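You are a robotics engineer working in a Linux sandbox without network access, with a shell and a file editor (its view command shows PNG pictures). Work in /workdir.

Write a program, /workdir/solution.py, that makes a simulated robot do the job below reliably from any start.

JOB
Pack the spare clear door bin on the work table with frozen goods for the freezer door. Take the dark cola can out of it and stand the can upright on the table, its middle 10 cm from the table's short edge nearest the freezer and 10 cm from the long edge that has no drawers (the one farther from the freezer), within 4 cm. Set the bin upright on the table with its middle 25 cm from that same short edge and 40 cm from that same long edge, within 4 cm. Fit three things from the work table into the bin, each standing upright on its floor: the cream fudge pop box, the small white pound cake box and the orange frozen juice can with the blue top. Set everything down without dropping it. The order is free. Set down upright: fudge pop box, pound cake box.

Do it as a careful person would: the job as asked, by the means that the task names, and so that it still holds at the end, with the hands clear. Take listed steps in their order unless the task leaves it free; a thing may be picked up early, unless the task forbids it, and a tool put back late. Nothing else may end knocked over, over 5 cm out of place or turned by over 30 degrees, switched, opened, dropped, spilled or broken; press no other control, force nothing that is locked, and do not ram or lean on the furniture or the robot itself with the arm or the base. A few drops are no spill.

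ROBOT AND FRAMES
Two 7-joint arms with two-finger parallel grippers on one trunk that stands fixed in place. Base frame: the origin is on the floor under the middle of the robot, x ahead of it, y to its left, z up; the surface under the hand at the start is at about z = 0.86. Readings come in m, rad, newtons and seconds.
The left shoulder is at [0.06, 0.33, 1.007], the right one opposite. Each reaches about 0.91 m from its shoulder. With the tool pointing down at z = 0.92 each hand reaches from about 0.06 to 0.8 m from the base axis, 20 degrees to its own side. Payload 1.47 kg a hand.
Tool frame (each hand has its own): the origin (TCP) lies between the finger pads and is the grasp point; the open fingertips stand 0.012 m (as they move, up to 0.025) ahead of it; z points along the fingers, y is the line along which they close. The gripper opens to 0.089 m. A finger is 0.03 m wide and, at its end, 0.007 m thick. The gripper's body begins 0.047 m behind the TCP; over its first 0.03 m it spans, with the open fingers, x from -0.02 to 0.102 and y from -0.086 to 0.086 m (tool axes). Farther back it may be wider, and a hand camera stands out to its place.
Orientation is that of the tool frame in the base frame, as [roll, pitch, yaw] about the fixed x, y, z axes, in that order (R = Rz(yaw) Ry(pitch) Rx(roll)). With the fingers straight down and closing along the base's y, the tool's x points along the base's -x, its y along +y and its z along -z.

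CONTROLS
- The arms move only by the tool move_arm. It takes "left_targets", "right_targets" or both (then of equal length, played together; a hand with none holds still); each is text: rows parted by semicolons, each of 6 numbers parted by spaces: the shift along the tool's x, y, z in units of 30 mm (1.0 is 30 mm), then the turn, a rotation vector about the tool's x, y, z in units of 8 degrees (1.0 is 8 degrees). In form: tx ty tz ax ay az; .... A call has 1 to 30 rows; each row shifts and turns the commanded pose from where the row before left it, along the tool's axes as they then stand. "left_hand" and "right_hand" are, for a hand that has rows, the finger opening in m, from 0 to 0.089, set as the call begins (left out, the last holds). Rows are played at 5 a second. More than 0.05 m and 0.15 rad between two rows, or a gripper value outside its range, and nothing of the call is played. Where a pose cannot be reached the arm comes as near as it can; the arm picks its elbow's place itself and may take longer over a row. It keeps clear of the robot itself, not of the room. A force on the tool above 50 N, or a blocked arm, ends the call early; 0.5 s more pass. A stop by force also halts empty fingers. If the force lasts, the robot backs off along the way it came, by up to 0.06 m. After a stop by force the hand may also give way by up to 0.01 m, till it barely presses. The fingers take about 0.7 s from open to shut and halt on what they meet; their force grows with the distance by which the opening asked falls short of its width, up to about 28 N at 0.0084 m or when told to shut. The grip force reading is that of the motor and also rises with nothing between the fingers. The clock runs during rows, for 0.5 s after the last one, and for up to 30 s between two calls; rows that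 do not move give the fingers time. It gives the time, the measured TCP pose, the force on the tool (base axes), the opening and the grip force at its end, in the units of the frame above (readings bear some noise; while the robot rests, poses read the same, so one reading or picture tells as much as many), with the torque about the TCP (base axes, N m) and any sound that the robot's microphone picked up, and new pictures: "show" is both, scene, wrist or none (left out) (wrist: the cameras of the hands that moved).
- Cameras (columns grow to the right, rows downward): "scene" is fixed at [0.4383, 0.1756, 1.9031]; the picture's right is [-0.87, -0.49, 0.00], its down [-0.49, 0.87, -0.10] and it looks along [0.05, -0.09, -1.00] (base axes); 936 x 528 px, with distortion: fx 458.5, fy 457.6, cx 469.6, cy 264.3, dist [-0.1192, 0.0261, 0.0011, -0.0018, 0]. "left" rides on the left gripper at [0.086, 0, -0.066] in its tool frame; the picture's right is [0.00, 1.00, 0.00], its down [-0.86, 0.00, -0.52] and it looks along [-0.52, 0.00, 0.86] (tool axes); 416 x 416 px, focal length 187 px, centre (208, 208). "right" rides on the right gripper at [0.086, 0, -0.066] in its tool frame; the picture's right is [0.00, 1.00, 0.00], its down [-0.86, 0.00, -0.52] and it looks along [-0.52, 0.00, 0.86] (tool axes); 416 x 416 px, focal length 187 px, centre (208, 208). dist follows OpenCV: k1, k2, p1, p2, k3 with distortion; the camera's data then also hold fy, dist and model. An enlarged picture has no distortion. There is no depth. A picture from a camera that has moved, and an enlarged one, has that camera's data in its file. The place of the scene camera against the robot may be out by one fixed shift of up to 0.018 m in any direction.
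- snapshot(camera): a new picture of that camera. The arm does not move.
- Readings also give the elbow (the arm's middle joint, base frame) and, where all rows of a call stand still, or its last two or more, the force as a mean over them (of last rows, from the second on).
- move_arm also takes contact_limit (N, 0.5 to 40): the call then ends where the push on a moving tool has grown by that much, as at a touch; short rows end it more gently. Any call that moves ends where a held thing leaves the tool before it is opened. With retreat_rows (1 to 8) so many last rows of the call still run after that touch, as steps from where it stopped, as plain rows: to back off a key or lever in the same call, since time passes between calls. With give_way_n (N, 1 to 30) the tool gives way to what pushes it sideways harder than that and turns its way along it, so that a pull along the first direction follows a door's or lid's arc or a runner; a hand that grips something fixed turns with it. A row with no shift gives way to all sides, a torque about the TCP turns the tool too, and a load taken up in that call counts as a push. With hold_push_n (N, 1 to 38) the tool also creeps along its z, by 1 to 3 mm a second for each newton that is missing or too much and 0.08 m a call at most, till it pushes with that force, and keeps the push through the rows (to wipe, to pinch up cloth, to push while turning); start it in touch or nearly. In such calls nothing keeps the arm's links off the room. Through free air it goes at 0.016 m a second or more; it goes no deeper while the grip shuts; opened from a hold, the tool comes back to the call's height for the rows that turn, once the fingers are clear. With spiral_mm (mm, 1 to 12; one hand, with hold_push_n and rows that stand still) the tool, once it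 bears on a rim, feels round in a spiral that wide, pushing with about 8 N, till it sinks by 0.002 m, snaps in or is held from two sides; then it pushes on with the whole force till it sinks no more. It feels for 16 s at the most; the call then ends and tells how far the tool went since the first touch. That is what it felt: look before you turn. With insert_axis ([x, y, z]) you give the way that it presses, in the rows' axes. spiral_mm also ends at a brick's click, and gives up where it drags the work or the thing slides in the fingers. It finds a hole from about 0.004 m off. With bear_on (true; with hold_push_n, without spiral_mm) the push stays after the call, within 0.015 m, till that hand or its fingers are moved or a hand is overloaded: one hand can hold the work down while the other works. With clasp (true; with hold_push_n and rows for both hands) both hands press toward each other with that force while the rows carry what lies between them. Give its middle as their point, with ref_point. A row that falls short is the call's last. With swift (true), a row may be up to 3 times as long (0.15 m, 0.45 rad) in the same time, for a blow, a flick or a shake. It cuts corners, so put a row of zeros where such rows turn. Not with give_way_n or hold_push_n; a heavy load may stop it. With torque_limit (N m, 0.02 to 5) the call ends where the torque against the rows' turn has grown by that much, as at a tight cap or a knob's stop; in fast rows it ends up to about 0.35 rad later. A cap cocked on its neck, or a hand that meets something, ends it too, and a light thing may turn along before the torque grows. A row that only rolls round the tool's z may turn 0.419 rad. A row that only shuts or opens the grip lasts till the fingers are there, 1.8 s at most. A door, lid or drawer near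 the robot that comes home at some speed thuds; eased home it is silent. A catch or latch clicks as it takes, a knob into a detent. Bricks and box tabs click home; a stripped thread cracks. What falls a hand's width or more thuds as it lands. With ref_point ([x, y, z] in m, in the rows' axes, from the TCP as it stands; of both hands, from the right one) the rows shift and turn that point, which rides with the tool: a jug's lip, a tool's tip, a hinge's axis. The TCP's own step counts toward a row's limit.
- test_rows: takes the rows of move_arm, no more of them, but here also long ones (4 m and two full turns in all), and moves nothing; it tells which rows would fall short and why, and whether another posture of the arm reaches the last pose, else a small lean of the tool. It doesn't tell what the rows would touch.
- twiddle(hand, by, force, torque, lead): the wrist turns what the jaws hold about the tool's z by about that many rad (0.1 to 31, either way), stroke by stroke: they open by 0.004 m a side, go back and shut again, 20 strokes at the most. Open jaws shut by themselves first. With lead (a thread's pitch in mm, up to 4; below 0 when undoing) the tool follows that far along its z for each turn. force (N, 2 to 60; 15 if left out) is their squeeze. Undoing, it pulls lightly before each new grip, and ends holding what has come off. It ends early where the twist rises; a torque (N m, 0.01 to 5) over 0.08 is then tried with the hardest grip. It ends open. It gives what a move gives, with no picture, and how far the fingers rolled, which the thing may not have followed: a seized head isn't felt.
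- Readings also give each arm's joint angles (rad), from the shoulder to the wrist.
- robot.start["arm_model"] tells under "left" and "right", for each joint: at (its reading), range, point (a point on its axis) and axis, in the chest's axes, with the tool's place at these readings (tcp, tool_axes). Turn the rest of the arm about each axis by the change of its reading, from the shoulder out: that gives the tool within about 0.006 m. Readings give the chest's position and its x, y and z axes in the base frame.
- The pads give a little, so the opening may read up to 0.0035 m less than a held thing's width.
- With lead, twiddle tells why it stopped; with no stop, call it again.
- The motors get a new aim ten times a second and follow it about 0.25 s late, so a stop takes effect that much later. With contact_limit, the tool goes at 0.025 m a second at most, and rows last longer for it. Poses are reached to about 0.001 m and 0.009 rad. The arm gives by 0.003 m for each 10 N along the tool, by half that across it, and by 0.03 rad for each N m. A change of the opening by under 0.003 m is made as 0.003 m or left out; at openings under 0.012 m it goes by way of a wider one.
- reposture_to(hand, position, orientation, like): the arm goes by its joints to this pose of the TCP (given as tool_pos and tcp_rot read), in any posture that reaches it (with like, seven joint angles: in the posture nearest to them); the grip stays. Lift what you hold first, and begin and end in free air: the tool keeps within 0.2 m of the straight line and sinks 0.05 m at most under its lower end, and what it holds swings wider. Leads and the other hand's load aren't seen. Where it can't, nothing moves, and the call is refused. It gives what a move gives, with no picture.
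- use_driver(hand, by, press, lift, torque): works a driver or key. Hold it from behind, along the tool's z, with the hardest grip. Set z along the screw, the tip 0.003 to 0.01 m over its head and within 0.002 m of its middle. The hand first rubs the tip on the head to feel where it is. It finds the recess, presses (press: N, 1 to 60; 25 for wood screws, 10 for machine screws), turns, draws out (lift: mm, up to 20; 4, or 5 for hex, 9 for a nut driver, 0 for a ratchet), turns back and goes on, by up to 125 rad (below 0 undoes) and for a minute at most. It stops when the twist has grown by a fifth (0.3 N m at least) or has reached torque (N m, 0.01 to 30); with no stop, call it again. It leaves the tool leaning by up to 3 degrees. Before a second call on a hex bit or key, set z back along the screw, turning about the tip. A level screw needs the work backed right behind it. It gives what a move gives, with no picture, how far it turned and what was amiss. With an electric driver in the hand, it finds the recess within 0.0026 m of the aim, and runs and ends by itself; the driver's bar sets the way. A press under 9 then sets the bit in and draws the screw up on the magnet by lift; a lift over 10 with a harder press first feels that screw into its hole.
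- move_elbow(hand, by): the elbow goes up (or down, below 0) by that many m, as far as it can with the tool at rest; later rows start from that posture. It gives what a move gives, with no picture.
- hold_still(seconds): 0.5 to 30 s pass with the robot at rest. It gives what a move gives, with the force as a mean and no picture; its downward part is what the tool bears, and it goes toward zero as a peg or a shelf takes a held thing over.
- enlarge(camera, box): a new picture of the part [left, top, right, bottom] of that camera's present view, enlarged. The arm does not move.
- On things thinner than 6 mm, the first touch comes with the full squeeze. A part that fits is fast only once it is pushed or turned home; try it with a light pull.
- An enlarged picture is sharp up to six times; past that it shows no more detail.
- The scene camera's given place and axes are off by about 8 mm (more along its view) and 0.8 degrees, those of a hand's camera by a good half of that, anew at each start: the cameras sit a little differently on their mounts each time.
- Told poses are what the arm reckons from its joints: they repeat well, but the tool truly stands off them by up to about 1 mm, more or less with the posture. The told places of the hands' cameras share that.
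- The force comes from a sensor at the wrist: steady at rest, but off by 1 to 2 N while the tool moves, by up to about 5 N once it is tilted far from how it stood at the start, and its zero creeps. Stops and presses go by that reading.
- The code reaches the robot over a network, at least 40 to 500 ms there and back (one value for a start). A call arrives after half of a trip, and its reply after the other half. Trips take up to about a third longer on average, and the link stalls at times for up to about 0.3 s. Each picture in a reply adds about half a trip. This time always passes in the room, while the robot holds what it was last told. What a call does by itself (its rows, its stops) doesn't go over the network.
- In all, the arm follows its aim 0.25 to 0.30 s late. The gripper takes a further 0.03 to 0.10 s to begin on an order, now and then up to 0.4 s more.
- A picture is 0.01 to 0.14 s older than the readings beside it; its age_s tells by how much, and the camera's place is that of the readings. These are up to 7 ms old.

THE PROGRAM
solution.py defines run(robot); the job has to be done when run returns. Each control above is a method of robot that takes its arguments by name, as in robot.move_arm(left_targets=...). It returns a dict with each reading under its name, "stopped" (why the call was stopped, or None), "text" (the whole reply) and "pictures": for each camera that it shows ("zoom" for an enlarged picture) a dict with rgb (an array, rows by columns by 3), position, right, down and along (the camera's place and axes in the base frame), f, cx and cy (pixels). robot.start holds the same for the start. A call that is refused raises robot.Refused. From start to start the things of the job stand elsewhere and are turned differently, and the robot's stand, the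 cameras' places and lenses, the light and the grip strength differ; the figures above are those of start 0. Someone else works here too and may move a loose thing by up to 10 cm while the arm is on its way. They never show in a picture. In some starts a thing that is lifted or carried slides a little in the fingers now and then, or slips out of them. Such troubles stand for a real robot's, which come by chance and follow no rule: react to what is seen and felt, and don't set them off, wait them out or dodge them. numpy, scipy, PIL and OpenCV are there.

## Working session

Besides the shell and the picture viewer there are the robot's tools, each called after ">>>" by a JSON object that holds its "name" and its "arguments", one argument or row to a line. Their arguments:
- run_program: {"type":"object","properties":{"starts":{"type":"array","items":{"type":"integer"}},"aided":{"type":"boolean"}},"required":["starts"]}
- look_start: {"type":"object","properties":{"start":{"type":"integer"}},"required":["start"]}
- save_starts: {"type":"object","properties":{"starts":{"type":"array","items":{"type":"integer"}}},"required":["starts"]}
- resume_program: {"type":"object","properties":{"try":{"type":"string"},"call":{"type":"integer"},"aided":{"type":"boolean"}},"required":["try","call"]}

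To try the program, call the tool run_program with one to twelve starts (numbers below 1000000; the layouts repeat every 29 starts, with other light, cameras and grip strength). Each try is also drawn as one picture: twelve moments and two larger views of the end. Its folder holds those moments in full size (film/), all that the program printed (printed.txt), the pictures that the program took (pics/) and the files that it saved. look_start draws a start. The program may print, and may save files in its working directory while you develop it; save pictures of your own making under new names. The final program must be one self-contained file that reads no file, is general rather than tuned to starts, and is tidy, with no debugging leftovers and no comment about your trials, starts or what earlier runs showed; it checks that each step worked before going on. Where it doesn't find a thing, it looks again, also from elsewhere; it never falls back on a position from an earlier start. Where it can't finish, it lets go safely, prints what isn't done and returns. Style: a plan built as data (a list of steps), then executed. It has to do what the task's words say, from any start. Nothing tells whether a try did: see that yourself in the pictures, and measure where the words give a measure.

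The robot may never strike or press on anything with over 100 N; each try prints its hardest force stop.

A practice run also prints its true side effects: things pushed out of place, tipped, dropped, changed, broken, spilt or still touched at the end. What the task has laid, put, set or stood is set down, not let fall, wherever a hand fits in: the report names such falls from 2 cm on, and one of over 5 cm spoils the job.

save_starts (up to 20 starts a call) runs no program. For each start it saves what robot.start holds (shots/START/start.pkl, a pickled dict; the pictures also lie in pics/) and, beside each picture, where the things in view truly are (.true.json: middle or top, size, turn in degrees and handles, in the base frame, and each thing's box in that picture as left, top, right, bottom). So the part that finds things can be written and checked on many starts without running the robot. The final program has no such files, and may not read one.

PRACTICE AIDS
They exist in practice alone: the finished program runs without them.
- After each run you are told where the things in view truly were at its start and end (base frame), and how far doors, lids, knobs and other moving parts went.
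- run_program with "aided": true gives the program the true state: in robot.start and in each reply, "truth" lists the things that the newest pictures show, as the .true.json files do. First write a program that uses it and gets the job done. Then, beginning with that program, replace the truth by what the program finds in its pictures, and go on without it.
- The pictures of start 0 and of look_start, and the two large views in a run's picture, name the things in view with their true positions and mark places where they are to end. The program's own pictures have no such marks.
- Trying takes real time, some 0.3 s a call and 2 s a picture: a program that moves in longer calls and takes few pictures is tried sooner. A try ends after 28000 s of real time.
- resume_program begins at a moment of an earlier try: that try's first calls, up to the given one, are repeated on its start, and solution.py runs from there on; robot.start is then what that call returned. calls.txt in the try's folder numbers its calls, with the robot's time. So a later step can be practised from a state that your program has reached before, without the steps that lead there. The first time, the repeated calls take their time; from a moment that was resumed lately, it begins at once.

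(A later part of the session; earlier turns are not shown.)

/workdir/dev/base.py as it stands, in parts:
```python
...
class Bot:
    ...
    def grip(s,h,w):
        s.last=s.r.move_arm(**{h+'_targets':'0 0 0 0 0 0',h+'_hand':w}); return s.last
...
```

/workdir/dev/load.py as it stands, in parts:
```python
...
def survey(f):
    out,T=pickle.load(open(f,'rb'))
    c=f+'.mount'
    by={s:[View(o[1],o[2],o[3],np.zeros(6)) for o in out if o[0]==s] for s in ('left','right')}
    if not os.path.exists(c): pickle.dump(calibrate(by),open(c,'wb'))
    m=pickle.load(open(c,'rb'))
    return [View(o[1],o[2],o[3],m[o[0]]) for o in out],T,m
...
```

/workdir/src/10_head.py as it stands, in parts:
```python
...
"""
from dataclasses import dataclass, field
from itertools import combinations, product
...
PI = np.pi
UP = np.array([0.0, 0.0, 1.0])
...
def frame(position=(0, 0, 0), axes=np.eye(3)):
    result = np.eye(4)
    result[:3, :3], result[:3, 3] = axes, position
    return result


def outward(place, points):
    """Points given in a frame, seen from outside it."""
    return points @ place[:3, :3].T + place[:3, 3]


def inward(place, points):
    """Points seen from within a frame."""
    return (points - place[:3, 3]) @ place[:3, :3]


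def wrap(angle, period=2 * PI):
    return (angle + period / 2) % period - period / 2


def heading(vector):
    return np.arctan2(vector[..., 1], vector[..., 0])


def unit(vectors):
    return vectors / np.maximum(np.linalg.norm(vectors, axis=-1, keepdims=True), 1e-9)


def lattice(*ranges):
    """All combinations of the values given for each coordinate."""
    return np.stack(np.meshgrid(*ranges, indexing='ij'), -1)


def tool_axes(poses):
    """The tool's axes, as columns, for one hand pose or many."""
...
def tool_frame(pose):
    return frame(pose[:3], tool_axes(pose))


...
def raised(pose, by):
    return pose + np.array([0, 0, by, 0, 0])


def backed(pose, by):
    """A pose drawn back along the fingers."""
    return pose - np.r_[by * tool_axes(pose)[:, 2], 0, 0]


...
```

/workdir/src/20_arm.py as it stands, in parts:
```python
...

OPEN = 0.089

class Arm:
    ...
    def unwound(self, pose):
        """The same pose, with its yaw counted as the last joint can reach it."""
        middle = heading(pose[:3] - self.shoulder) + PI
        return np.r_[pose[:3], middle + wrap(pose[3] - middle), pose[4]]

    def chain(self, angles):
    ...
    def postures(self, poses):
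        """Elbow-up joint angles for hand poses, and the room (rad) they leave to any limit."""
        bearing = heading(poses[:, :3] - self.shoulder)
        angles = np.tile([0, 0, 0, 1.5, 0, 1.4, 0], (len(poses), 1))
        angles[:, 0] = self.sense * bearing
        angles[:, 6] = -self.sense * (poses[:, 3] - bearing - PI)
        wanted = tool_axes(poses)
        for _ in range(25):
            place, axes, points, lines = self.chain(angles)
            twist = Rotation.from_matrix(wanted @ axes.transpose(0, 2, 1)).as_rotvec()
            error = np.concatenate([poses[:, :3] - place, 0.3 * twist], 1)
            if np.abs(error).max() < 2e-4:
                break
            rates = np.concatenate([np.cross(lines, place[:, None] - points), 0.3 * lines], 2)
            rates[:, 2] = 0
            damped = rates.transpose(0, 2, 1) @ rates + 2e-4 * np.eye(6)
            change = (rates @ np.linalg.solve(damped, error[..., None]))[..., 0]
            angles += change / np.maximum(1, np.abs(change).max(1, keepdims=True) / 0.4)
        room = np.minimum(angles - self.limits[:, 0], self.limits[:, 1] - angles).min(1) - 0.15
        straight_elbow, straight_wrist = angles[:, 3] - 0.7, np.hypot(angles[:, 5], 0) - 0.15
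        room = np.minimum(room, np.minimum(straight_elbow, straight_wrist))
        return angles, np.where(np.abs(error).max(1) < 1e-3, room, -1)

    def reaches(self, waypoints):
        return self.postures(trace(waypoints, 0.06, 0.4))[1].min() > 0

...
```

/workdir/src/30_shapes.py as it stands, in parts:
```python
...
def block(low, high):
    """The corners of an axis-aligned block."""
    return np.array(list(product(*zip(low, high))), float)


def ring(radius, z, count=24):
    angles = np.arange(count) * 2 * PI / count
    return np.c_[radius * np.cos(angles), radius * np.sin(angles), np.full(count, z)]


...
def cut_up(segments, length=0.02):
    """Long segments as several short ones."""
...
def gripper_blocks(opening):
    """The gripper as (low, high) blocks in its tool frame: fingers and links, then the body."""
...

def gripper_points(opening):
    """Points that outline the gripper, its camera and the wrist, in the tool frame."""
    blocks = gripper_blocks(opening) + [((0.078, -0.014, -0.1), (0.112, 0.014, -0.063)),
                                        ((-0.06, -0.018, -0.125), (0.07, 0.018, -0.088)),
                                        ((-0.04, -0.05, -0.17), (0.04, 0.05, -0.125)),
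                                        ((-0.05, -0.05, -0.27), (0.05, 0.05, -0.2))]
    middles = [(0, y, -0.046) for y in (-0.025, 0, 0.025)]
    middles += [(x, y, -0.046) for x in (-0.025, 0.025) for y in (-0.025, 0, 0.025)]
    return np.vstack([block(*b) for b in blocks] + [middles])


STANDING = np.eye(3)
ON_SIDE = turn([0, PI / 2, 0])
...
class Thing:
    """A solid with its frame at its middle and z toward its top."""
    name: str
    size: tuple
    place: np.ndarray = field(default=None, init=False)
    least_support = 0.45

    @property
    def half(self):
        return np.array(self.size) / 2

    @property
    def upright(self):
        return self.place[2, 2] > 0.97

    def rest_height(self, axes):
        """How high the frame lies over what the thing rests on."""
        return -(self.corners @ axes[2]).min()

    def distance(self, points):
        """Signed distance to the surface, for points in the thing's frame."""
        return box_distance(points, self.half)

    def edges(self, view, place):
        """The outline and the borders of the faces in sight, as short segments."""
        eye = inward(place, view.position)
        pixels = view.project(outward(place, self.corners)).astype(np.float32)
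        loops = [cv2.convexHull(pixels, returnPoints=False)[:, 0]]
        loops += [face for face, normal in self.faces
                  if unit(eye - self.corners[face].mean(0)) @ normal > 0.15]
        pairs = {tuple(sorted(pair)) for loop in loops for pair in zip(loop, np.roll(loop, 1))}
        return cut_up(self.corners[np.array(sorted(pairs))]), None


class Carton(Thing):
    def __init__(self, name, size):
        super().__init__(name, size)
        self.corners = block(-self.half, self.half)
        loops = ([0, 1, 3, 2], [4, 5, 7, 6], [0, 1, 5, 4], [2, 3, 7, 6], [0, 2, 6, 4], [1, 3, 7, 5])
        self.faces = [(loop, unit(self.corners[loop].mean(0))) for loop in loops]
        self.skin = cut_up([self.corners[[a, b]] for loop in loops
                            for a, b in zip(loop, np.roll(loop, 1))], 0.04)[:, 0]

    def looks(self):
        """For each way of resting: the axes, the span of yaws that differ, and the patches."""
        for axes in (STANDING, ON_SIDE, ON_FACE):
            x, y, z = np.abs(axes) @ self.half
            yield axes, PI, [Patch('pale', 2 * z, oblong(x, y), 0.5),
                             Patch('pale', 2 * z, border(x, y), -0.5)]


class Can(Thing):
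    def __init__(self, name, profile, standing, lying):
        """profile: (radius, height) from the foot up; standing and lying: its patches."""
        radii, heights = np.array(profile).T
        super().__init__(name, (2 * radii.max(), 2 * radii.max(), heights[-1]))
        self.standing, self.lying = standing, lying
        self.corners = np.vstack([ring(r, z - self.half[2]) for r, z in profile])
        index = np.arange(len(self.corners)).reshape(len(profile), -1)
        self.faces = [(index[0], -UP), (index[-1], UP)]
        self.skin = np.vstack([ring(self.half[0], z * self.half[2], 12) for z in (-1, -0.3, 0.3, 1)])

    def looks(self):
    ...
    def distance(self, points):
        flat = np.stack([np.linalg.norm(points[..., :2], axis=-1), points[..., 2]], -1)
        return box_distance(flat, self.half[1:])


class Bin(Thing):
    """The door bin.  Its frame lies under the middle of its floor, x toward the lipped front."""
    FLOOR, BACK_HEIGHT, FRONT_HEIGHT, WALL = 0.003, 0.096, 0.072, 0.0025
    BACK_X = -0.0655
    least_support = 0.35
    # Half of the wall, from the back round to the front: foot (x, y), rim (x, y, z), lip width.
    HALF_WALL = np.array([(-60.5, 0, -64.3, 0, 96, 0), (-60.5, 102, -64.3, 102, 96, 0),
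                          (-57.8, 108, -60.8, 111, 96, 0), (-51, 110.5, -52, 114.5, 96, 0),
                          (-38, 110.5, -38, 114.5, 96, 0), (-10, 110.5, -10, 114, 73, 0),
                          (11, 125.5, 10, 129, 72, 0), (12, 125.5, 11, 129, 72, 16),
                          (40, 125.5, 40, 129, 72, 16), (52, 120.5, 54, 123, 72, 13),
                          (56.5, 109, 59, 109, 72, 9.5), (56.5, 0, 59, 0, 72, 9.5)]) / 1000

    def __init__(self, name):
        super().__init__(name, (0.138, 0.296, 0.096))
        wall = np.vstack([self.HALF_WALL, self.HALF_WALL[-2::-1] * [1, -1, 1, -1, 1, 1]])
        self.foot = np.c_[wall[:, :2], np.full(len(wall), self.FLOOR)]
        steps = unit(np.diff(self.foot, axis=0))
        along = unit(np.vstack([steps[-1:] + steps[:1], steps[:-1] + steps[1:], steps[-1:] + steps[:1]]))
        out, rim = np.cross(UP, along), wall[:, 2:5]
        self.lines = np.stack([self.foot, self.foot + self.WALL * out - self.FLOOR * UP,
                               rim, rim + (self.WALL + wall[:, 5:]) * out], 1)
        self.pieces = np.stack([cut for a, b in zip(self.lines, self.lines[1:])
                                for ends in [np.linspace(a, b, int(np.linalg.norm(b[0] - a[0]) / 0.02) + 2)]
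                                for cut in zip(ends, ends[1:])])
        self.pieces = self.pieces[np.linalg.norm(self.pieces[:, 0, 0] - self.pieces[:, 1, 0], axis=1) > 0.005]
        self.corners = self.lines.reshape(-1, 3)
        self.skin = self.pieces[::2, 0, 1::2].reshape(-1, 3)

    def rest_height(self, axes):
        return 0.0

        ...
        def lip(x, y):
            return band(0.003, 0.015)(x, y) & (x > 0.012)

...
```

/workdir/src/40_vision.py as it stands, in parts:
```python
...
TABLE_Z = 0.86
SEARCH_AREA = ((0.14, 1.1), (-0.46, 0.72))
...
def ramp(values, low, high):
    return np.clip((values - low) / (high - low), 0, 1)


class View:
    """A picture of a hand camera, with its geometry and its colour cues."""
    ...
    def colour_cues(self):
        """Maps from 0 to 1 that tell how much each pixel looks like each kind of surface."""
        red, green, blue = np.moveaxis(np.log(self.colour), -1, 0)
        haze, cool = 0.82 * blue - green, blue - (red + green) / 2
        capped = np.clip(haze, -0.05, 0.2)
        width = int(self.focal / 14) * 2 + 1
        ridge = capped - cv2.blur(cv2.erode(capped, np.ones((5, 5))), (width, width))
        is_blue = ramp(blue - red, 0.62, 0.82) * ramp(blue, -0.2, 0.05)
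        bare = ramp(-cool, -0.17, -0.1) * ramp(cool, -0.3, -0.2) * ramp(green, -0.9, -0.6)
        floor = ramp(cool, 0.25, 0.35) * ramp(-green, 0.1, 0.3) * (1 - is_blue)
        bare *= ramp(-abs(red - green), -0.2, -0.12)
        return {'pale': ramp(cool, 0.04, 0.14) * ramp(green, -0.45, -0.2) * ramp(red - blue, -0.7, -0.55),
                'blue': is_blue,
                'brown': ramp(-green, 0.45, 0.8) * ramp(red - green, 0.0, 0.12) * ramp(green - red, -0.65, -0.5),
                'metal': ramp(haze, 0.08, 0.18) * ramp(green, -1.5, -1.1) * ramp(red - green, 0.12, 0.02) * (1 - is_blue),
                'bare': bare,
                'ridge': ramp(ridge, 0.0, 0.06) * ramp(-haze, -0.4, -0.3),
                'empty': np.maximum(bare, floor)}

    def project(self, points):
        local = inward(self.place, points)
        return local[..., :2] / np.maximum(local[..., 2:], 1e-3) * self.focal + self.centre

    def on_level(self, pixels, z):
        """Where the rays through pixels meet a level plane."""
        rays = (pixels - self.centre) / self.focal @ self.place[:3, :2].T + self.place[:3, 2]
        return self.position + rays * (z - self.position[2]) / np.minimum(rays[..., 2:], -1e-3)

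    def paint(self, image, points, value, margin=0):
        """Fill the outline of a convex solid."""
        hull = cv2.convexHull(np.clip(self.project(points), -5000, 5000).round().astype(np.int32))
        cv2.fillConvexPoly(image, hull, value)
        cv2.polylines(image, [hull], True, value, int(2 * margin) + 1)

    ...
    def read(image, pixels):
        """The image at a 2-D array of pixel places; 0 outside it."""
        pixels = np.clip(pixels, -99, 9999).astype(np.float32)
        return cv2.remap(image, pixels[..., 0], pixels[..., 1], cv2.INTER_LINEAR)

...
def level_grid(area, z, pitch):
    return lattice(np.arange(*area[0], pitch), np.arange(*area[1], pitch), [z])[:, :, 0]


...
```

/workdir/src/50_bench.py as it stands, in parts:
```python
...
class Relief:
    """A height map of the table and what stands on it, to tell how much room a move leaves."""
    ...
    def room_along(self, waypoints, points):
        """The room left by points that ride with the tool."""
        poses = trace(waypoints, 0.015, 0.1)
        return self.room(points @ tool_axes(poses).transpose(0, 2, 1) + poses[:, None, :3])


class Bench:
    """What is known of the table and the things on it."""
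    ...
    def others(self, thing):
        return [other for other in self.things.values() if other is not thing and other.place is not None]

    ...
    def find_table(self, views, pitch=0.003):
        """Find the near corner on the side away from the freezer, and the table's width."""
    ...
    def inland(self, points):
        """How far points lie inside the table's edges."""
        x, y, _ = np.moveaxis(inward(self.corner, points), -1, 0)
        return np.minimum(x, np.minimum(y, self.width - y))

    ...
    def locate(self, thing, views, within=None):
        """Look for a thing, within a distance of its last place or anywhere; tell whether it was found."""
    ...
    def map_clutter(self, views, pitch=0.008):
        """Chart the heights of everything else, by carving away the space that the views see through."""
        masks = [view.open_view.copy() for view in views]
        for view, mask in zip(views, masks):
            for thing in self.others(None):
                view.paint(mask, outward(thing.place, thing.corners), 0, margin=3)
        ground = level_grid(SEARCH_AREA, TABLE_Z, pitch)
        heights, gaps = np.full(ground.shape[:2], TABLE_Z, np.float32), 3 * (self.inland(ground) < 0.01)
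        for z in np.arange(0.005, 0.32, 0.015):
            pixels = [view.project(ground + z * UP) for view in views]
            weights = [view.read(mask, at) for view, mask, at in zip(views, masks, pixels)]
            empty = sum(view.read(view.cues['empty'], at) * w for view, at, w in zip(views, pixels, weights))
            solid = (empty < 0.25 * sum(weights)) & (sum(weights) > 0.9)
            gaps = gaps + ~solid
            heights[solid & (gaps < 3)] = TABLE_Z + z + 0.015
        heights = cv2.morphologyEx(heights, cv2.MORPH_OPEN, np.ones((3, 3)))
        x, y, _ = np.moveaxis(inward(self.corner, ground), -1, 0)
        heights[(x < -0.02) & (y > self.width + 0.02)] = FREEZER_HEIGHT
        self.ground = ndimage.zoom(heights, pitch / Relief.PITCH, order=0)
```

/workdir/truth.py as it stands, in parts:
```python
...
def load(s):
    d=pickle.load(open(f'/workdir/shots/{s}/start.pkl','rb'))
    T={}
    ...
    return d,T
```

View /tmp/a.png

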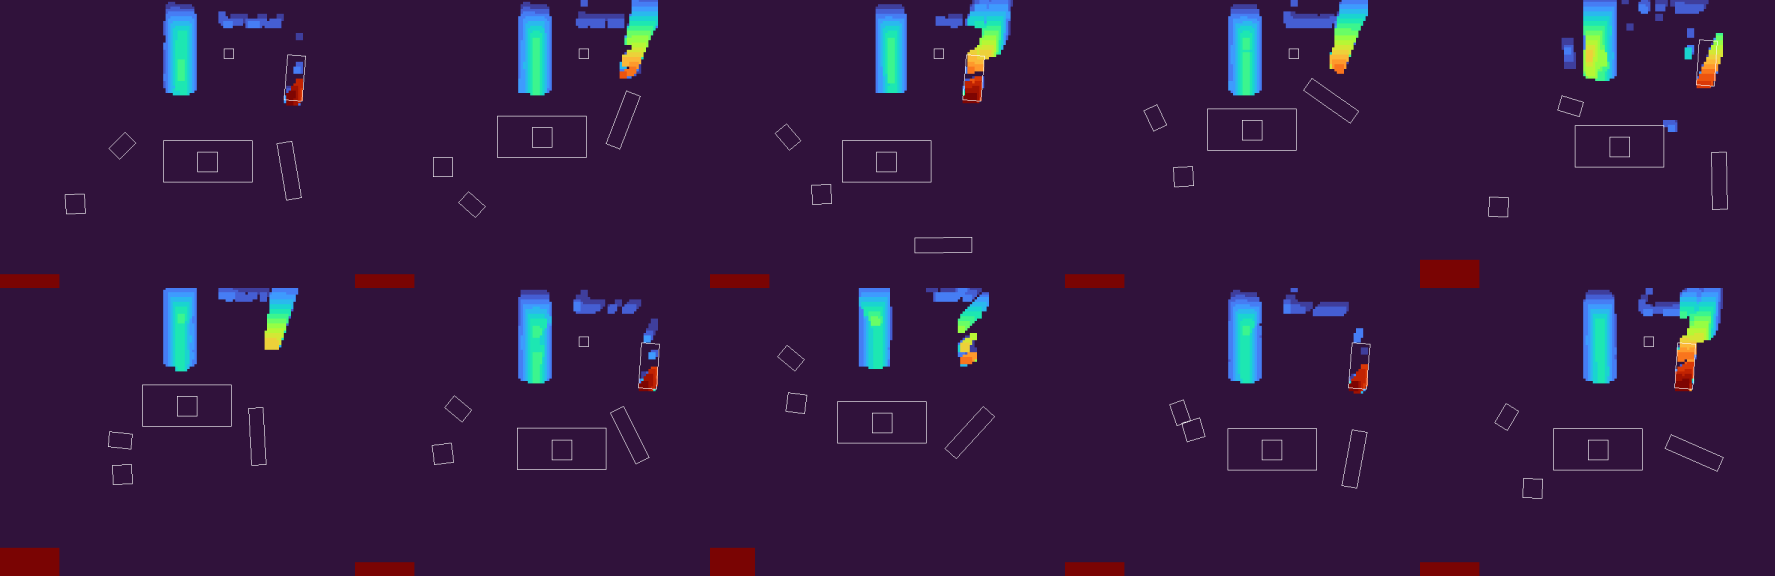

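```bash
cd /workdir && cat > /tmp/v.py <<'E'
exec(open('/workdir/dev/load.py').read())
rows=[]
for f in ('runs/009_start0/survey.pkl','runs/010_start16/survey.pkl','runs/010_start5/survey.pkl'):
    V,T,m=survey(f)
    t=[]
    for v in (V[1],V[5]):
        t+=[np.clip(v.rgb-10,0,255).astype(np.uint8)[:280,:,::-1],cv2.cvtColor((v.cues['empty']*255).astype(np.uint8)[:280],cv2.COLOR_GRAY2BGR)]
    rows.append(np.hstack(t))
cv2.imwrite('/tmp/a.png',np.vstack(rows))
E
python /tmp/v.py
```

```text
(no output)
```

View /tmp/a.png

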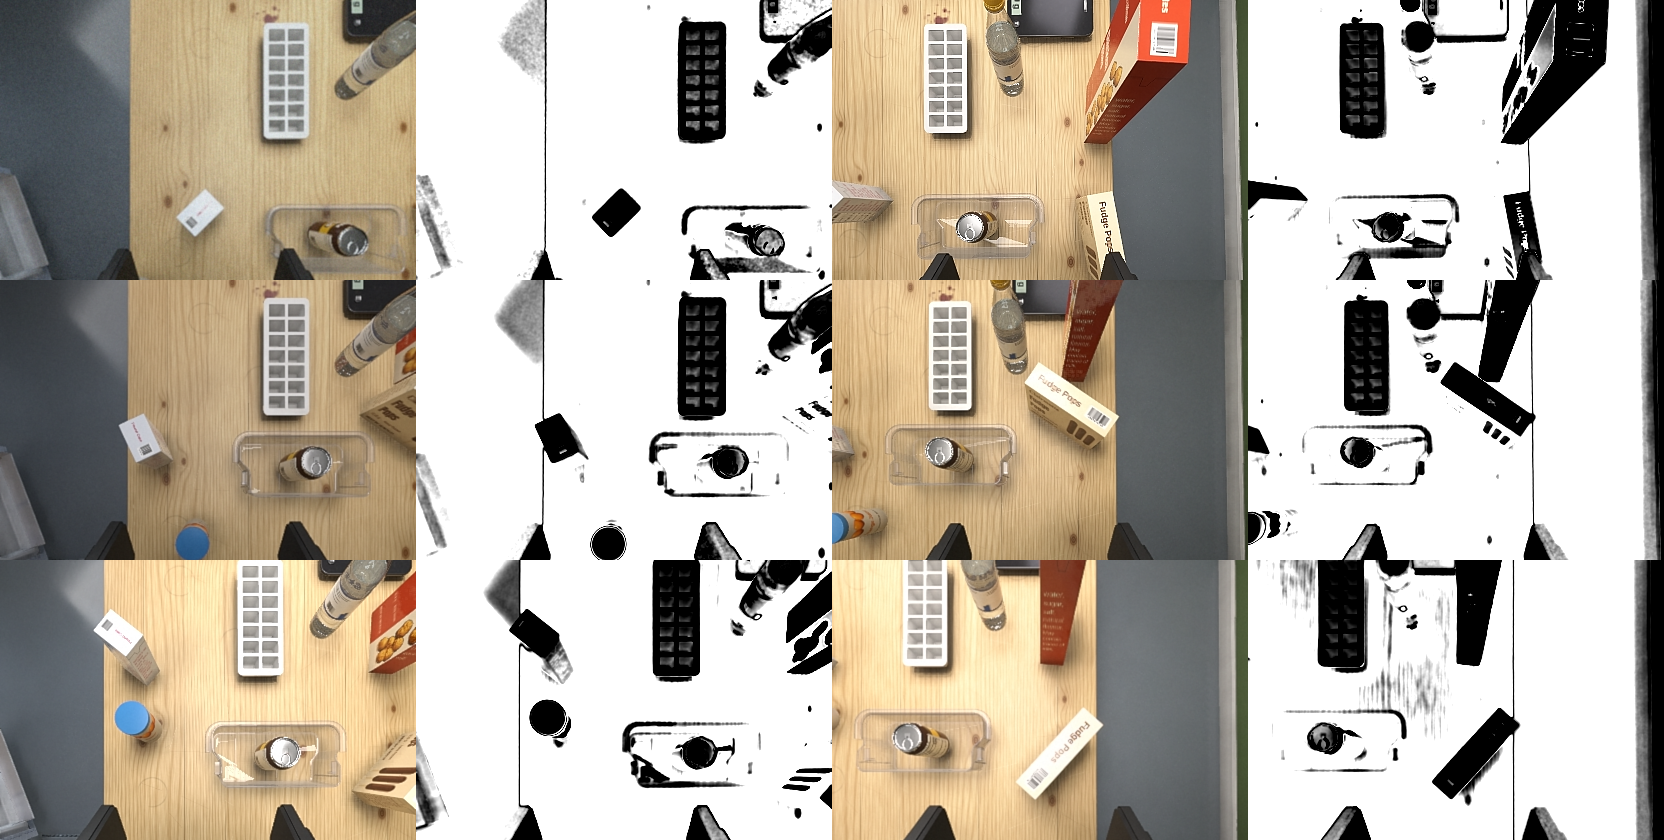

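```bash
cd /workdir && python - <<'E'
s=open('src/40_vision.py').read()
s=s.replace("'empty': np.maximum(bare, floor)}","'empty': np.maximum(bare * ramp(green, -0.3, -0.2), floor)}")
open('src/40_vision.py','w').write(s)
s=open('src/50_bench.py').read()
a=s.index("        masks = [view.open_view.copy()"); b=s.index("        heights = cv2.morphologyEx")
s=s[:a]+'''        masks = [view.open_view.copy() for view in views]
        for view, mask in zip(views, masks):
            for thing in self.others(None):
                view.paint(mask, outward(thing.place, thing.corners), 0, margin=3)
        empties = [ndimage.grey_opening(ndimage.grey_closing(view.cues['empty'], 3), 13) for view in views]
        ground = level_grid(SEARCH_AREA, TABLE_Z, pitch)
        heights, solid = np.full(ground.shape[:2], TABLE_Z, np.float32), False
        gaps = 9 * (self.inland(ground) < 0.01)
        for z in np.arange(0.005, 0.3, 0.015):
            pixels = [view.project(ground + z * UP) for view in views]
            weights = [view.read(mask, at) for view, mask, at in zip(views, masks, pixels)]
            empty = sum(View.read(image, at) * weight for image, at, weight in zip(empties, pixels, weights))
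            solid = np.where(sum(weights) > 0.9, empty < 0.25 * sum(weights), solid)
            gaps = gaps + ~solid
            heights[solid & (gaps < 5)] = TABLE_Z + z + 0.015
'''+s[b:]
open('src/50_bench.py','w').write(s)
E
cat > /tmp/t2.py <<'E'
exec(open('/workdir/dev/load.py').read())
ims=[]
for f in sorted(glob.glob('runs/*/survey.pkl')):
    V,T,m=survey(f); b=Bench()
    if not os.path.exists(f+'.pl'):
        b.find_table(V)
        for k in ('bin','juice','cola','fudge','cake'): b.locate(b.things[k],V)
        pickle.dump((b.corner,b.width,{k:t.place for k,t in b.things.items()}),open(f+'.pl','wb'))
    b.corner,b.width,P=pickle.load(open(f+'.pl','rb'))
    for k in P: b.things[k].place=P[k]
    b.map_clutter(V)
    im=cv2.applyColorMap(np.clip((b.ground-.86)/.32*255,0,255).astype(np.uint8),cv2.COLORMAP_TURBO)
    for n,t in T.items():
        if 'centre' in t:
            c=(np.array(t['centre'][:2])-Relief.CORNER)/.002
            cv2.polylines(im,[cv2.boxPoints(((c[1],c[0]),(t['size'][1]/.002,t['size'][0]/.002),-t['yaw'])).astype(np.int32)],True,(255,255,255),1)
    ims.append(cv2.resize(im[::-1,::-1],None,fx=.5,fy=.5,interpolation=cv2.INTER_AREA))
cv2.imwrite('/tmp/a.png',np.vstack([np.hstack(ims[:5]),np.hstack(ims[5:])]))
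E
python /tmp/t2.py
```

```text
(no output)
```

View /tmp/a.png

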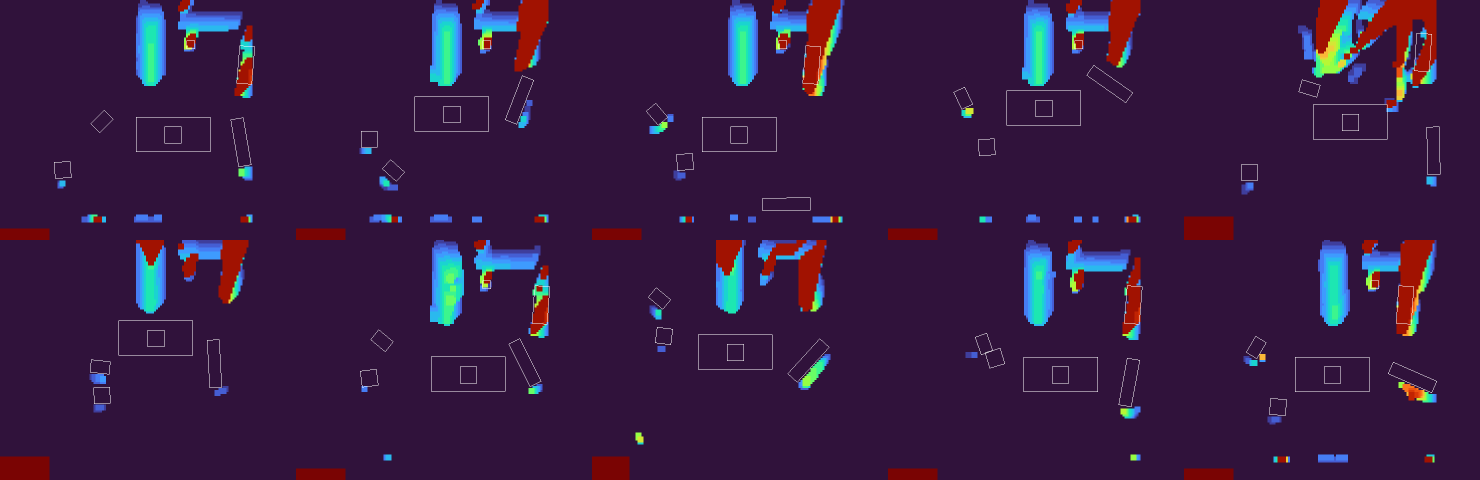

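```bash
cd /workdir && python - <<'E'
s=open('src/40_vision.py').read()
s=s.replace("'empty': np.maximum(bare * ramp(green, -0.3, -0.2), floor)}","'empty': np.maximum(bare, floor)}")
open('src/40_vision.py','w').write(s)
s=open('src/50_bench.py').read()
a=s.index("        masks = [view.open_view.copy()"); b=s.index("        heights = cv2.morphologyEx")
s=s[:a]+'''        ballots = []
        for view in views:
            mask = view.open_view.copy()
            for thing in self.others(None):
                view.paint(mask, outward(thing.place, thing.corners), 0, margin=3)
            empty = ndimage.grey_opening(ndimage.grey_closing(view.cues['empty'], 3), 13)
            pixels = lattice(*map(np.arange, mask.shape))[..., ::-1]
            on_table = self.inland(view.on_level(pixels, TABLE_Z)) > 0.01
            ballots.append(np.dstack([mask * on_table * (1 - empty), mask * empty]))
        ground = level_grid(SEARCH_AREA, TABLE_Z, pitch)
        heights, solid = np.full(ground.shape[:2], TABLE_Z, np.float32), True
        for z in np.arange(0.005, 0.3, 0.015):
            votes = sum(view.read(ballot, view.project(ground + z * UP)) for view, ballot in zip(views, ballots))
            ayes, noes = np.moveaxis(votes, -1, 0)
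            solid = (noes < 0.3 * ayes + 0.3) & ((ayes > 1.7) | solid & (ayes > 0.9 - 50 * (z - 0.005)))
            heights[solid & (self.inland(ground) > 0)] = TABLE_Z + z + 0.015
'''+s[b:]
open('src/50_bench.py','w').write(s)
E
python /tmp/t2.py
```

```text
(no output)
```

View /tmp/a.png

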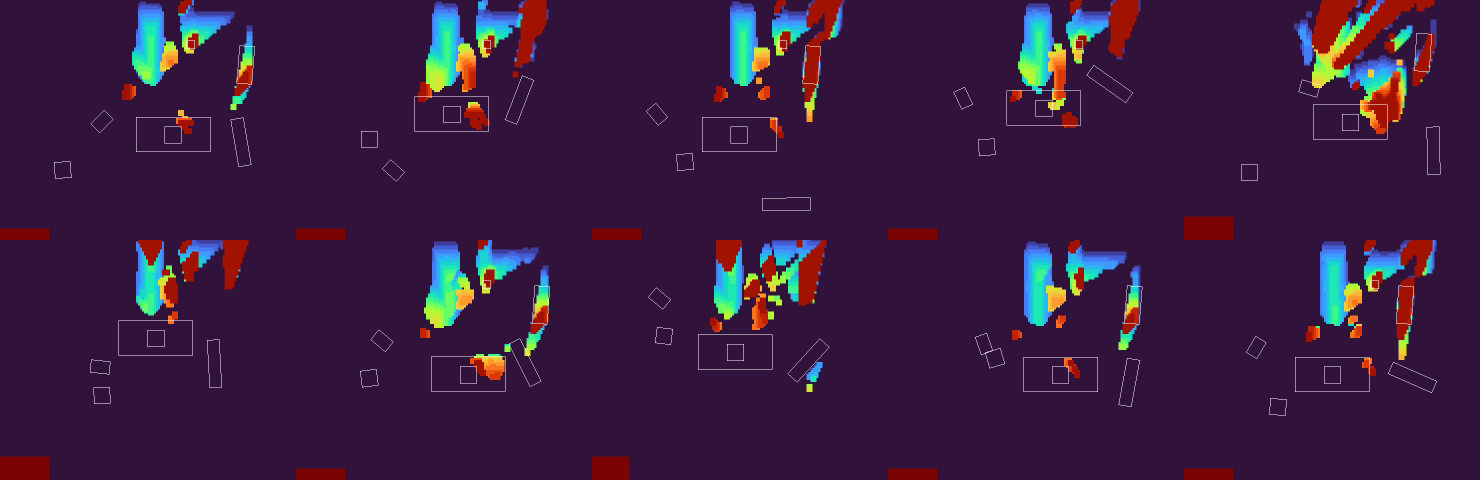

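```bash
cd /workdir && python - <<'E'
s=open('src/40_vision.py').read()
s=s.replace("'empty': np.maximum(bare, floor)}","'empty': np.maximum(ramp(green, -0.6, -0.45) * np.maximum(bare, glare), floor)}")
s=s.replace("        return {'pale':","        glare = ramp(cool, 0.25, 0.2) * ramp(cool, 0.0, 0.05)\n        return {'pale':")
open('src/40_vision.py','w').write(s)
s=open('src/50_bench.py').read()
a=s.index("        heights, solid = np.full"); b=s.index("        heights = cv2.morphologyEx")
s=s[:a]+'''        heights, solid = np.full(ground.shape[:2], TABLE_Z, np.float32), False
        gaps = 9 * (self.inland(ground) < 0.01)
        for z in np.arange(0.005, 0.3, 0.015):
            votes = sum(view.read(ballot, view.project(ground + z * UP)) for view, ballot in zip(views, ballots))
            ayes, noes = np.moveaxis(votes, -1, 0)
            solid = np.where(ayes + noes > 0.9, ayes > 3 * noes, solid)
            gaps += ~solid
            heights[solid & (gaps < 4)] = TABLE_Z + z + 0.015
'''+s[b:]
open('src/50_bench.py','w').write(s)
E
python /tmp/t2.py
```

```text
(no output)
```

View /tmp/a.png

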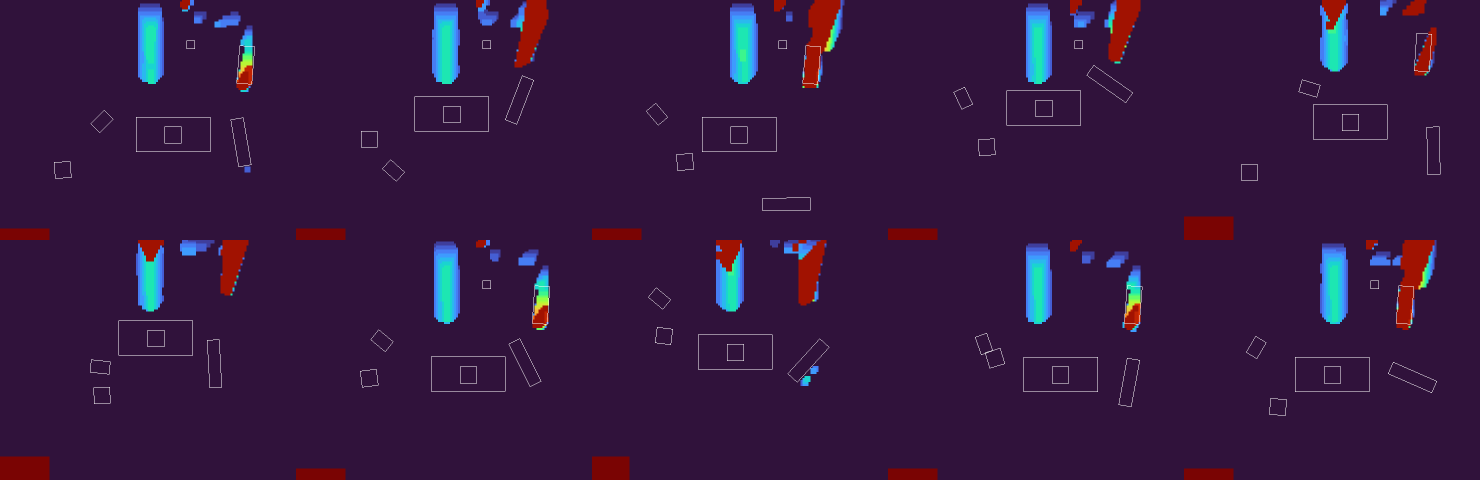

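```bash
cd /workdir && python - <<'E'
s=open('src/40_vision.py').read()
s=s.replace("'empty': np.maximum(ramp(green, -0.6, -0.45) * np.maximum(bare, glare), floor)}","'empty': np.max([bare, glare, floor], axis=0)}")
s=s.replace("glare = ramp(cool, 0.25, 0.2) * ramp(cool, 0.0, 0.05)","glare = ramp(cool, 0.25, 0.2) * ramp(cool, 0.0, 0.05) * ramp(green, -0.3, -0.2)")
open('src/40_vision.py','w').write(s)

s=open('src/30_shapes.py').read()
a=s.index('def gripper_points'); b=s.index('STANDING = ')
s=s[:a]+'''def block_skin(low, high, pitch):
    """Points all over the surface of a block."""
    counts = np.ceil((np.subtract(high, low)) / pitch).astype(int) + 1
    points = lattice(*map(np.linspace, low, high, counts)).reshape(-1, 3)
    return points[((points == low) | (points == high)).any(1)]


# The gripper's body, its camera with the bracket, and the wrist, in the tool frame.
HAND_BULK = np.vstack([block_skin((-0.025, -0.052, -0.09), (0.025, 0.052, -0.046), 0.014),
                       block_skin((0.078, -0.014, -0.1), (0.112, 0.014, -0.063), 0.02),
                       block_skin((-0.06, -0.018, -0.125), (0.078, 0.018, -0.088), 0.025),
                       block_skin((-0.045, -0.05, -0.27), (0.045, 0.05, -0.125), 0.04)])


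def gripper_points(opening):
    fingers = [block_skin(low, high, 0.012) for low, high in gripper_blocks(opening)[:-1]]
    return np.vstack(fingers + [HAND_BULK])


'''+s[b:]
s=s.replace('''    def edges(self, view, place):
        """The outline''','''    def solids(self):
        """Convex parts that together fill the thing where it now is."""
        return [outward(self.place, self.corners)]

    def grips(self):
        """Hand poses that take the thing, each with the width it meets and a cost."""
        toward = unit(UP + self.place[:3, 2])
        top = (outward(self.place, self.corners) @ toward).max() - self.place[:3, 3] @ toward
        for (yaw, width), tilt in product(self.pinches(), TILTS):
            poses = [np.r_[self.place[:3, 3] + max(top - depth, 0) * toward, yaw, tilt] for depth in DEPTHS]
            for pose, depth in zip(poses, DEPTHS):
                bulk = inward(self.place, outward(tool_frame(pose), HAND_BULK))
                if self.distance(bulk).min() > 0.009:
                    yield pose, width, 20 * max(0.028 - depth, 0) + 3 * abs(depth - 0.028)

    def edges(self, view, place):
        """The outline''')
s=s.replace('''        self.skin = cut_up([self.corners[[a, b]] for loop in loops
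                            for a, b in zip(loop, np.roll(loop, 1))], 0.04)[:, 0]
''','''        self.skin = block_skin(-self.half, self.half, 0.018)

    def pinches(self):
        """The yaws at which the fingers can close on two faces, with the width between these."""
        for axis, width in zip(self.place[:3, :2].T, self.size):
            if abs(axis[2]) < 0.3 and width < OPEN - 0.01:
                yield from ((heading(axis) + side * PI / 2, width) for side in (1, -1))
''')
s=s.replace('''ring(self.half[0], z * self.half[2], 12) for z in (-1, -0.3, 0.3, 1)])
''','''ring(self.half[0], z * self.half[2]) for z in np.linspace(-1, 1, 6)])

    def pinches(self):
        yaws = ALL_YAWS if self.upright else heading(self.place[:3, 2]) + np.array([0, PI])
        return [(yaw, self.size[0]) for yaw in yaws]
''')
s=s.replace("STANDING = np.eye(3)","""ALL_YAWS = np.arange(16) * PI / 8
TILTS = np.array([0, 0.2, -0.2, 0.35, -0.35, 0.5, -0.5, 0.65, -0.65, 0.8, -0.8, 0.95, -0.95])
DEPTHS = (0.036, 0.028, 0.019, 0.01, 0.002)
STANDING = np.eye(3)""")
a=s.index("    def distance(self, points):\n        x, y, z = np.moveaxis"); b=s.index('    def edges(self, view, place):\n        """Both')
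s=s[:a]+'''    def solids(self):
        return outward(self.place, self.pieces[:, :, 2:].reshape(-1, 4, 3))

    def grips(self):
        """Pinches of the middle of the back wall, which has no lip."""
        point = outward(self.place, np.array([self.BACK_X, 0, self.BACK_HEIGHT - 0.012]))
        for side, tilt in product((1, -1), TILTS[:5]):
            yield np.r_[point, heading(self.place[:3, 0]) + side * PI / 2, tilt], self.WALL, 0.0

'''+s[b:]
s=s.replace("        self.skin = self.pieces[::2, 0, 1::2].reshape(-1, 3)","        self.skin = self.pieces[:, 0, 1::2].reshape(-1, 3)")
s=s.replace("    least_support = 0.45\n","    least_support = 0.45\n    symmetry = None\n").replace("class Carton(Thing):\n","class Carton(Thing):\n    symmetry = PI\n\n")
s=s.replace("    least_support = 0.35\n","    least_support = 0.3\n    symmetry = 2 * PI\n")
s=s.replace("    symmetry = None\n","    symmetry = None  # the turn about z after which it looks the same; None if it is round\n")
open('src/30_shapes.py','w').write(s)

s=open('src/20_arm.py').read()
s=s.replace("np.hypot(angles[:, 5], 0) - 0.15","abs(angles[:, 5]) - 0.15")
s=s.replace('''        """The same pose, with its yaw counted as the last joint can reach it."""
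        middle = heading(pose[:3] - self.shoulder) + PI
        return np.r_[pose[:3], middle + wrap(pose[3] - middle), pose[4]]
''','''        """The same pose or poses, with the yaw counted as the last joint can reach it."""
        pose, middle = pose.copy(), heading(pose[..., :3] - self.shoulder) + PI
        pose[..., 3] = middle + wrap(pose[..., 3] - middle)
        return pose
''')
open('src/20_arm.py','w').write(s)
E
cat > src/60_plan.py <<'E'


# ------------------------------------------------------------------ planning

HEIGHTS = (0.03, 0.06, 0.1, 0.13, 0.16, 0.2, 0.26)
DETOURS = lattice(np.arange(0.3, 0.71, 0.1), np.arange(-0.3, 0.51, 0.16)).reshape(-1, 2)


@dataclass
class Goal:
    """Where a thing is to stand.

    It comes down off to one side by lead, and moves across at the height
    lead_height, so that it meets no rim on its way into a tight place.
    """
    foot: np.ndarray
    yaw: float = None
    lead: np.ndarray = field(default_factory=lambda: np.zeros(3))
    lead_height: float = 0.006
    most_tilt: float = 1.0

    def hand_yaws(self, thing, held):
        """The yaws of a hand that holds the thing as given and stands it here."""
        if self.yaw is None:
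            return ALL_YAWS
        along = tool_axes(self.landing(thing, held, 0.0)) @ held[:3, 0]
        return self.yaw - heading(along) + np.arange(0, 2 * PI - 0.01, thing.symmetry)

    def landing(self, thing, held, yaw):
        """The hand's pose as the thing stands here; held is the thing's frame in the tool's."""
        pose = np.array([0, 0, 0, yaw, np.arctan2(-held[0, 2], -held[2, 2])])
        pose[:3] = self.foot + thing.rest_height(STANDING) * UP - tool_axes(pose) @ held[:3, 3]
        return pose

    def descent(self, landing, height):
        """The waypoints from a height down to just above the landing."""
        aside = landing + np.r_[self.lead, 0, 0]
        return [raised(aside, height), raised(aside, self.lead_height), raised(landing, self.lead_height),
                raised(landing, 0.006)]


@dataclass
class Transfer:
    """A way to bring a thing to a goal."""
    arm: Arm
    grip: np.ndarray
    width: float
    opening: float
    hover: np.ndarray
    goal: Goal = None
    yaw: float = None


def held_frame(grip, place):
    return np.linalg.inv(tool_frame(grip)) @ place


def load_points(thing, held, width):
    return np.vstack([gripper_points(width), outward(held, thing.skin)])


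def find_route(arm, start, end, points, relief):
    """The shortest waypoints from one hand pose to another that keep points of the tool clear."""
    def level(pose, z):
        return np.r_[pose[:2], max(z, pose[2]), pose[3:]]

    def length(way):
        return np.linalg.norm(np.diff(way, axis=0)[:, :3] * [1, 1, 1.3], axis=1).sum() + 0.02 * len(way)

    ways = [[start, end]]
    for z in min(start[2], end[2]) + np.array(HEIGHTS):
        up, over = level(start, z), level(end, z)
        ways += [[start, up, end], [start, over, end], [start, up, over, end]]
        for place in DETOURS:
            via = np.r_[place, z, (start[3:] + end[3:]) / 2]
            ways += [[start, via, end], [start, up, via, over, end]]
    ways.sort(key=length)
    at_ends = min(relief.room_along([pose], points) for pose in (start, end))
    for wanted in (0.022, 0.008):
        for way in ways:
            if (relief.room_along(way, points[::7]) >= min(wanted, at_ends)
                    and relief.room_along(way, points) >= min(wanted, at_ends) and arm.reaches(way)):
                return way[1:]
    return None


def clear_height(arm, pose, points, relief):
    """How far to raise a pose to have the best room within the arm's reach, or None."""
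    heights = np.arange(0.025, 0.17, 0.01)
    poses = np.array([raised(pose, height) for height in heights])
    rooms = np.array([relief.room_along([pose], points) for pose in poses])
    rooms *= np.cumprod(arm.postures(poses)[1] > 0)
    return heights[rooms.argmax()] if rooms.max() >= 0.008 else None


class Planner:
    """Chooses the hand, the grip and the way for bringing one thing somewhere."""

    def __init__(self, thing, reliefs):
        """reliefs: for each arm, what it has to keep clear of, the thing itself left out."""
        self.thing, self.reliefs, self.holds = thing, reliefs, []
        grips = list(thing.grips())
        if not grips:
            return
        for arm, relief in reliefs.items():
            poses = arm.unwound(np.array([pose for pose, _, _ in grips]))
            hovers = np.array([self.hover_for(pose) for pose in poses])
            leeway = np.minimum(arm.postures(poses)[1], arm.postures(hovers)[1])
            for pose, hover, slack, (_, width, cost) in zip(poses, hovers, leeway, grips):
                if slack <= 0:
                    continue
                cost += 0.8 * max(0.3 - slack, 0) + 0.5 * np.linalg.norm(pose[:2] - arm.shoulder[:2])
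                cost += 0.7 * abs(pose[4])
                self.holds.append((cost, Transfer(arm, pose, width, min(width + 0.036, OPEN), hover)))
        self.rooms = {}

    def hover_for(self, grip):
        """The pose from which the hand looks at the thing and then closes in on it."""
        top = outward(self.thing.place, self.thing.corners)[:, 2].max()
        rise = top + 0.04 - grip[2]
        return raised(backed(grip, rise * np.sin(abs(grip[4]))), rise * (1 - abs(np.sin(2 * grip[4])) / 2))

    def room_to_take(self, hold):
        if id(hold) not in self.rooms:
            self.rooms[id(hold)] = self.reliefs[hold.arm].room_along([hold.hover, hold.grip],
                                                                     gripper_points(hold.opening))
        return self.rooms[id(hold)]

    def transfer_to(self, goal, patience=12):
        """The cheapest transfer found to a goal, or None."""
        options = []
        for cost, hold in self.holds:
            held = held_frame(hold.grip, self.thing.place)
            for yaw in goal.hand_yaws(self.thing, held):
                landing = hold.arm.unwound(goal.landing(self.thing, held, yaw))
                if abs(landing[4]) <= goal.most_tilt:
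                    extra = 0.05 * abs(landing[3] - hold.grip[3]) + 0.7 * abs(landing[4])
                    options.append((cost + extra, hold, held, landing))
        best, least = None, np.inf
        for cost, hold, held, landing in self.within_reach(sorted(options, key=lambda option: option[0])):
            if cost >= least or patience == 0:
                break
            relief = self.reliefs[hold.arm]
            rooms = [self.room_to_take(hold)]
            if rooms[0] > 0:
                rooms.append(relief.room_along(goal.descent(landing, 0.1) + [landing],
                                               gripper_points(hold.width + RELEASE)))
            cost += sum(0.0012 / max(room, 1e-9) for room in rooms)
            if cost < least and min(rooms) > 0:
                if self.carriage(hold.arm, hold.grip, held, hold.width, goal, landing):
                    best, least = replace(hold, goal=goal, yaw=landing[3]), cost
                else:
                    patience -= 1
        return best

    def within_reach(self, options, batch=300):
        """Those of the options whose landing the arm reaches, also from a little above."""
        for first in range(0, len(options), batch):
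            some = options[first:first + batch]
            landings = np.array([landing for *_, landing in some])
            slack = {arm: np.minimum(arm.postures(landings)[1], arm.postures(raised(landings, 0.1))[1])
                     for arm in {hold.arm for _, hold, *_ in some}}
            yield from (option for k, option in enumerate(some) if slack[option[1].arm][k] > 0.05)

    def carriage(self, arm, start, held, width, goal, landing):
        """The waypoints that lift the held thing and bring it over the goal, or None."""
        relief, points = self.reliefs[arm], load_points(self.thing, held, width)
        aside = goal.descent(landing, 0)[0]
        lift, height = (clear_height(arm, pose, points, relief) for pose in (start, aside))
        if lift is None or height is None:
            return None
        way = find_route(arm, raised(start, lift), raised(aside, height), points, relief)
        return way and [raised(start, lift)] + way
E
sed -i 's/from dataclasses import dataclass, field/from dataclasses import dataclass, field, replace/' src/10_head.py
sed -i 's/^OPEN = 0.089/OPEN = 0.089\nRELEASE = 0.009/' src/20_arm.py
```

```text
(no output)
```

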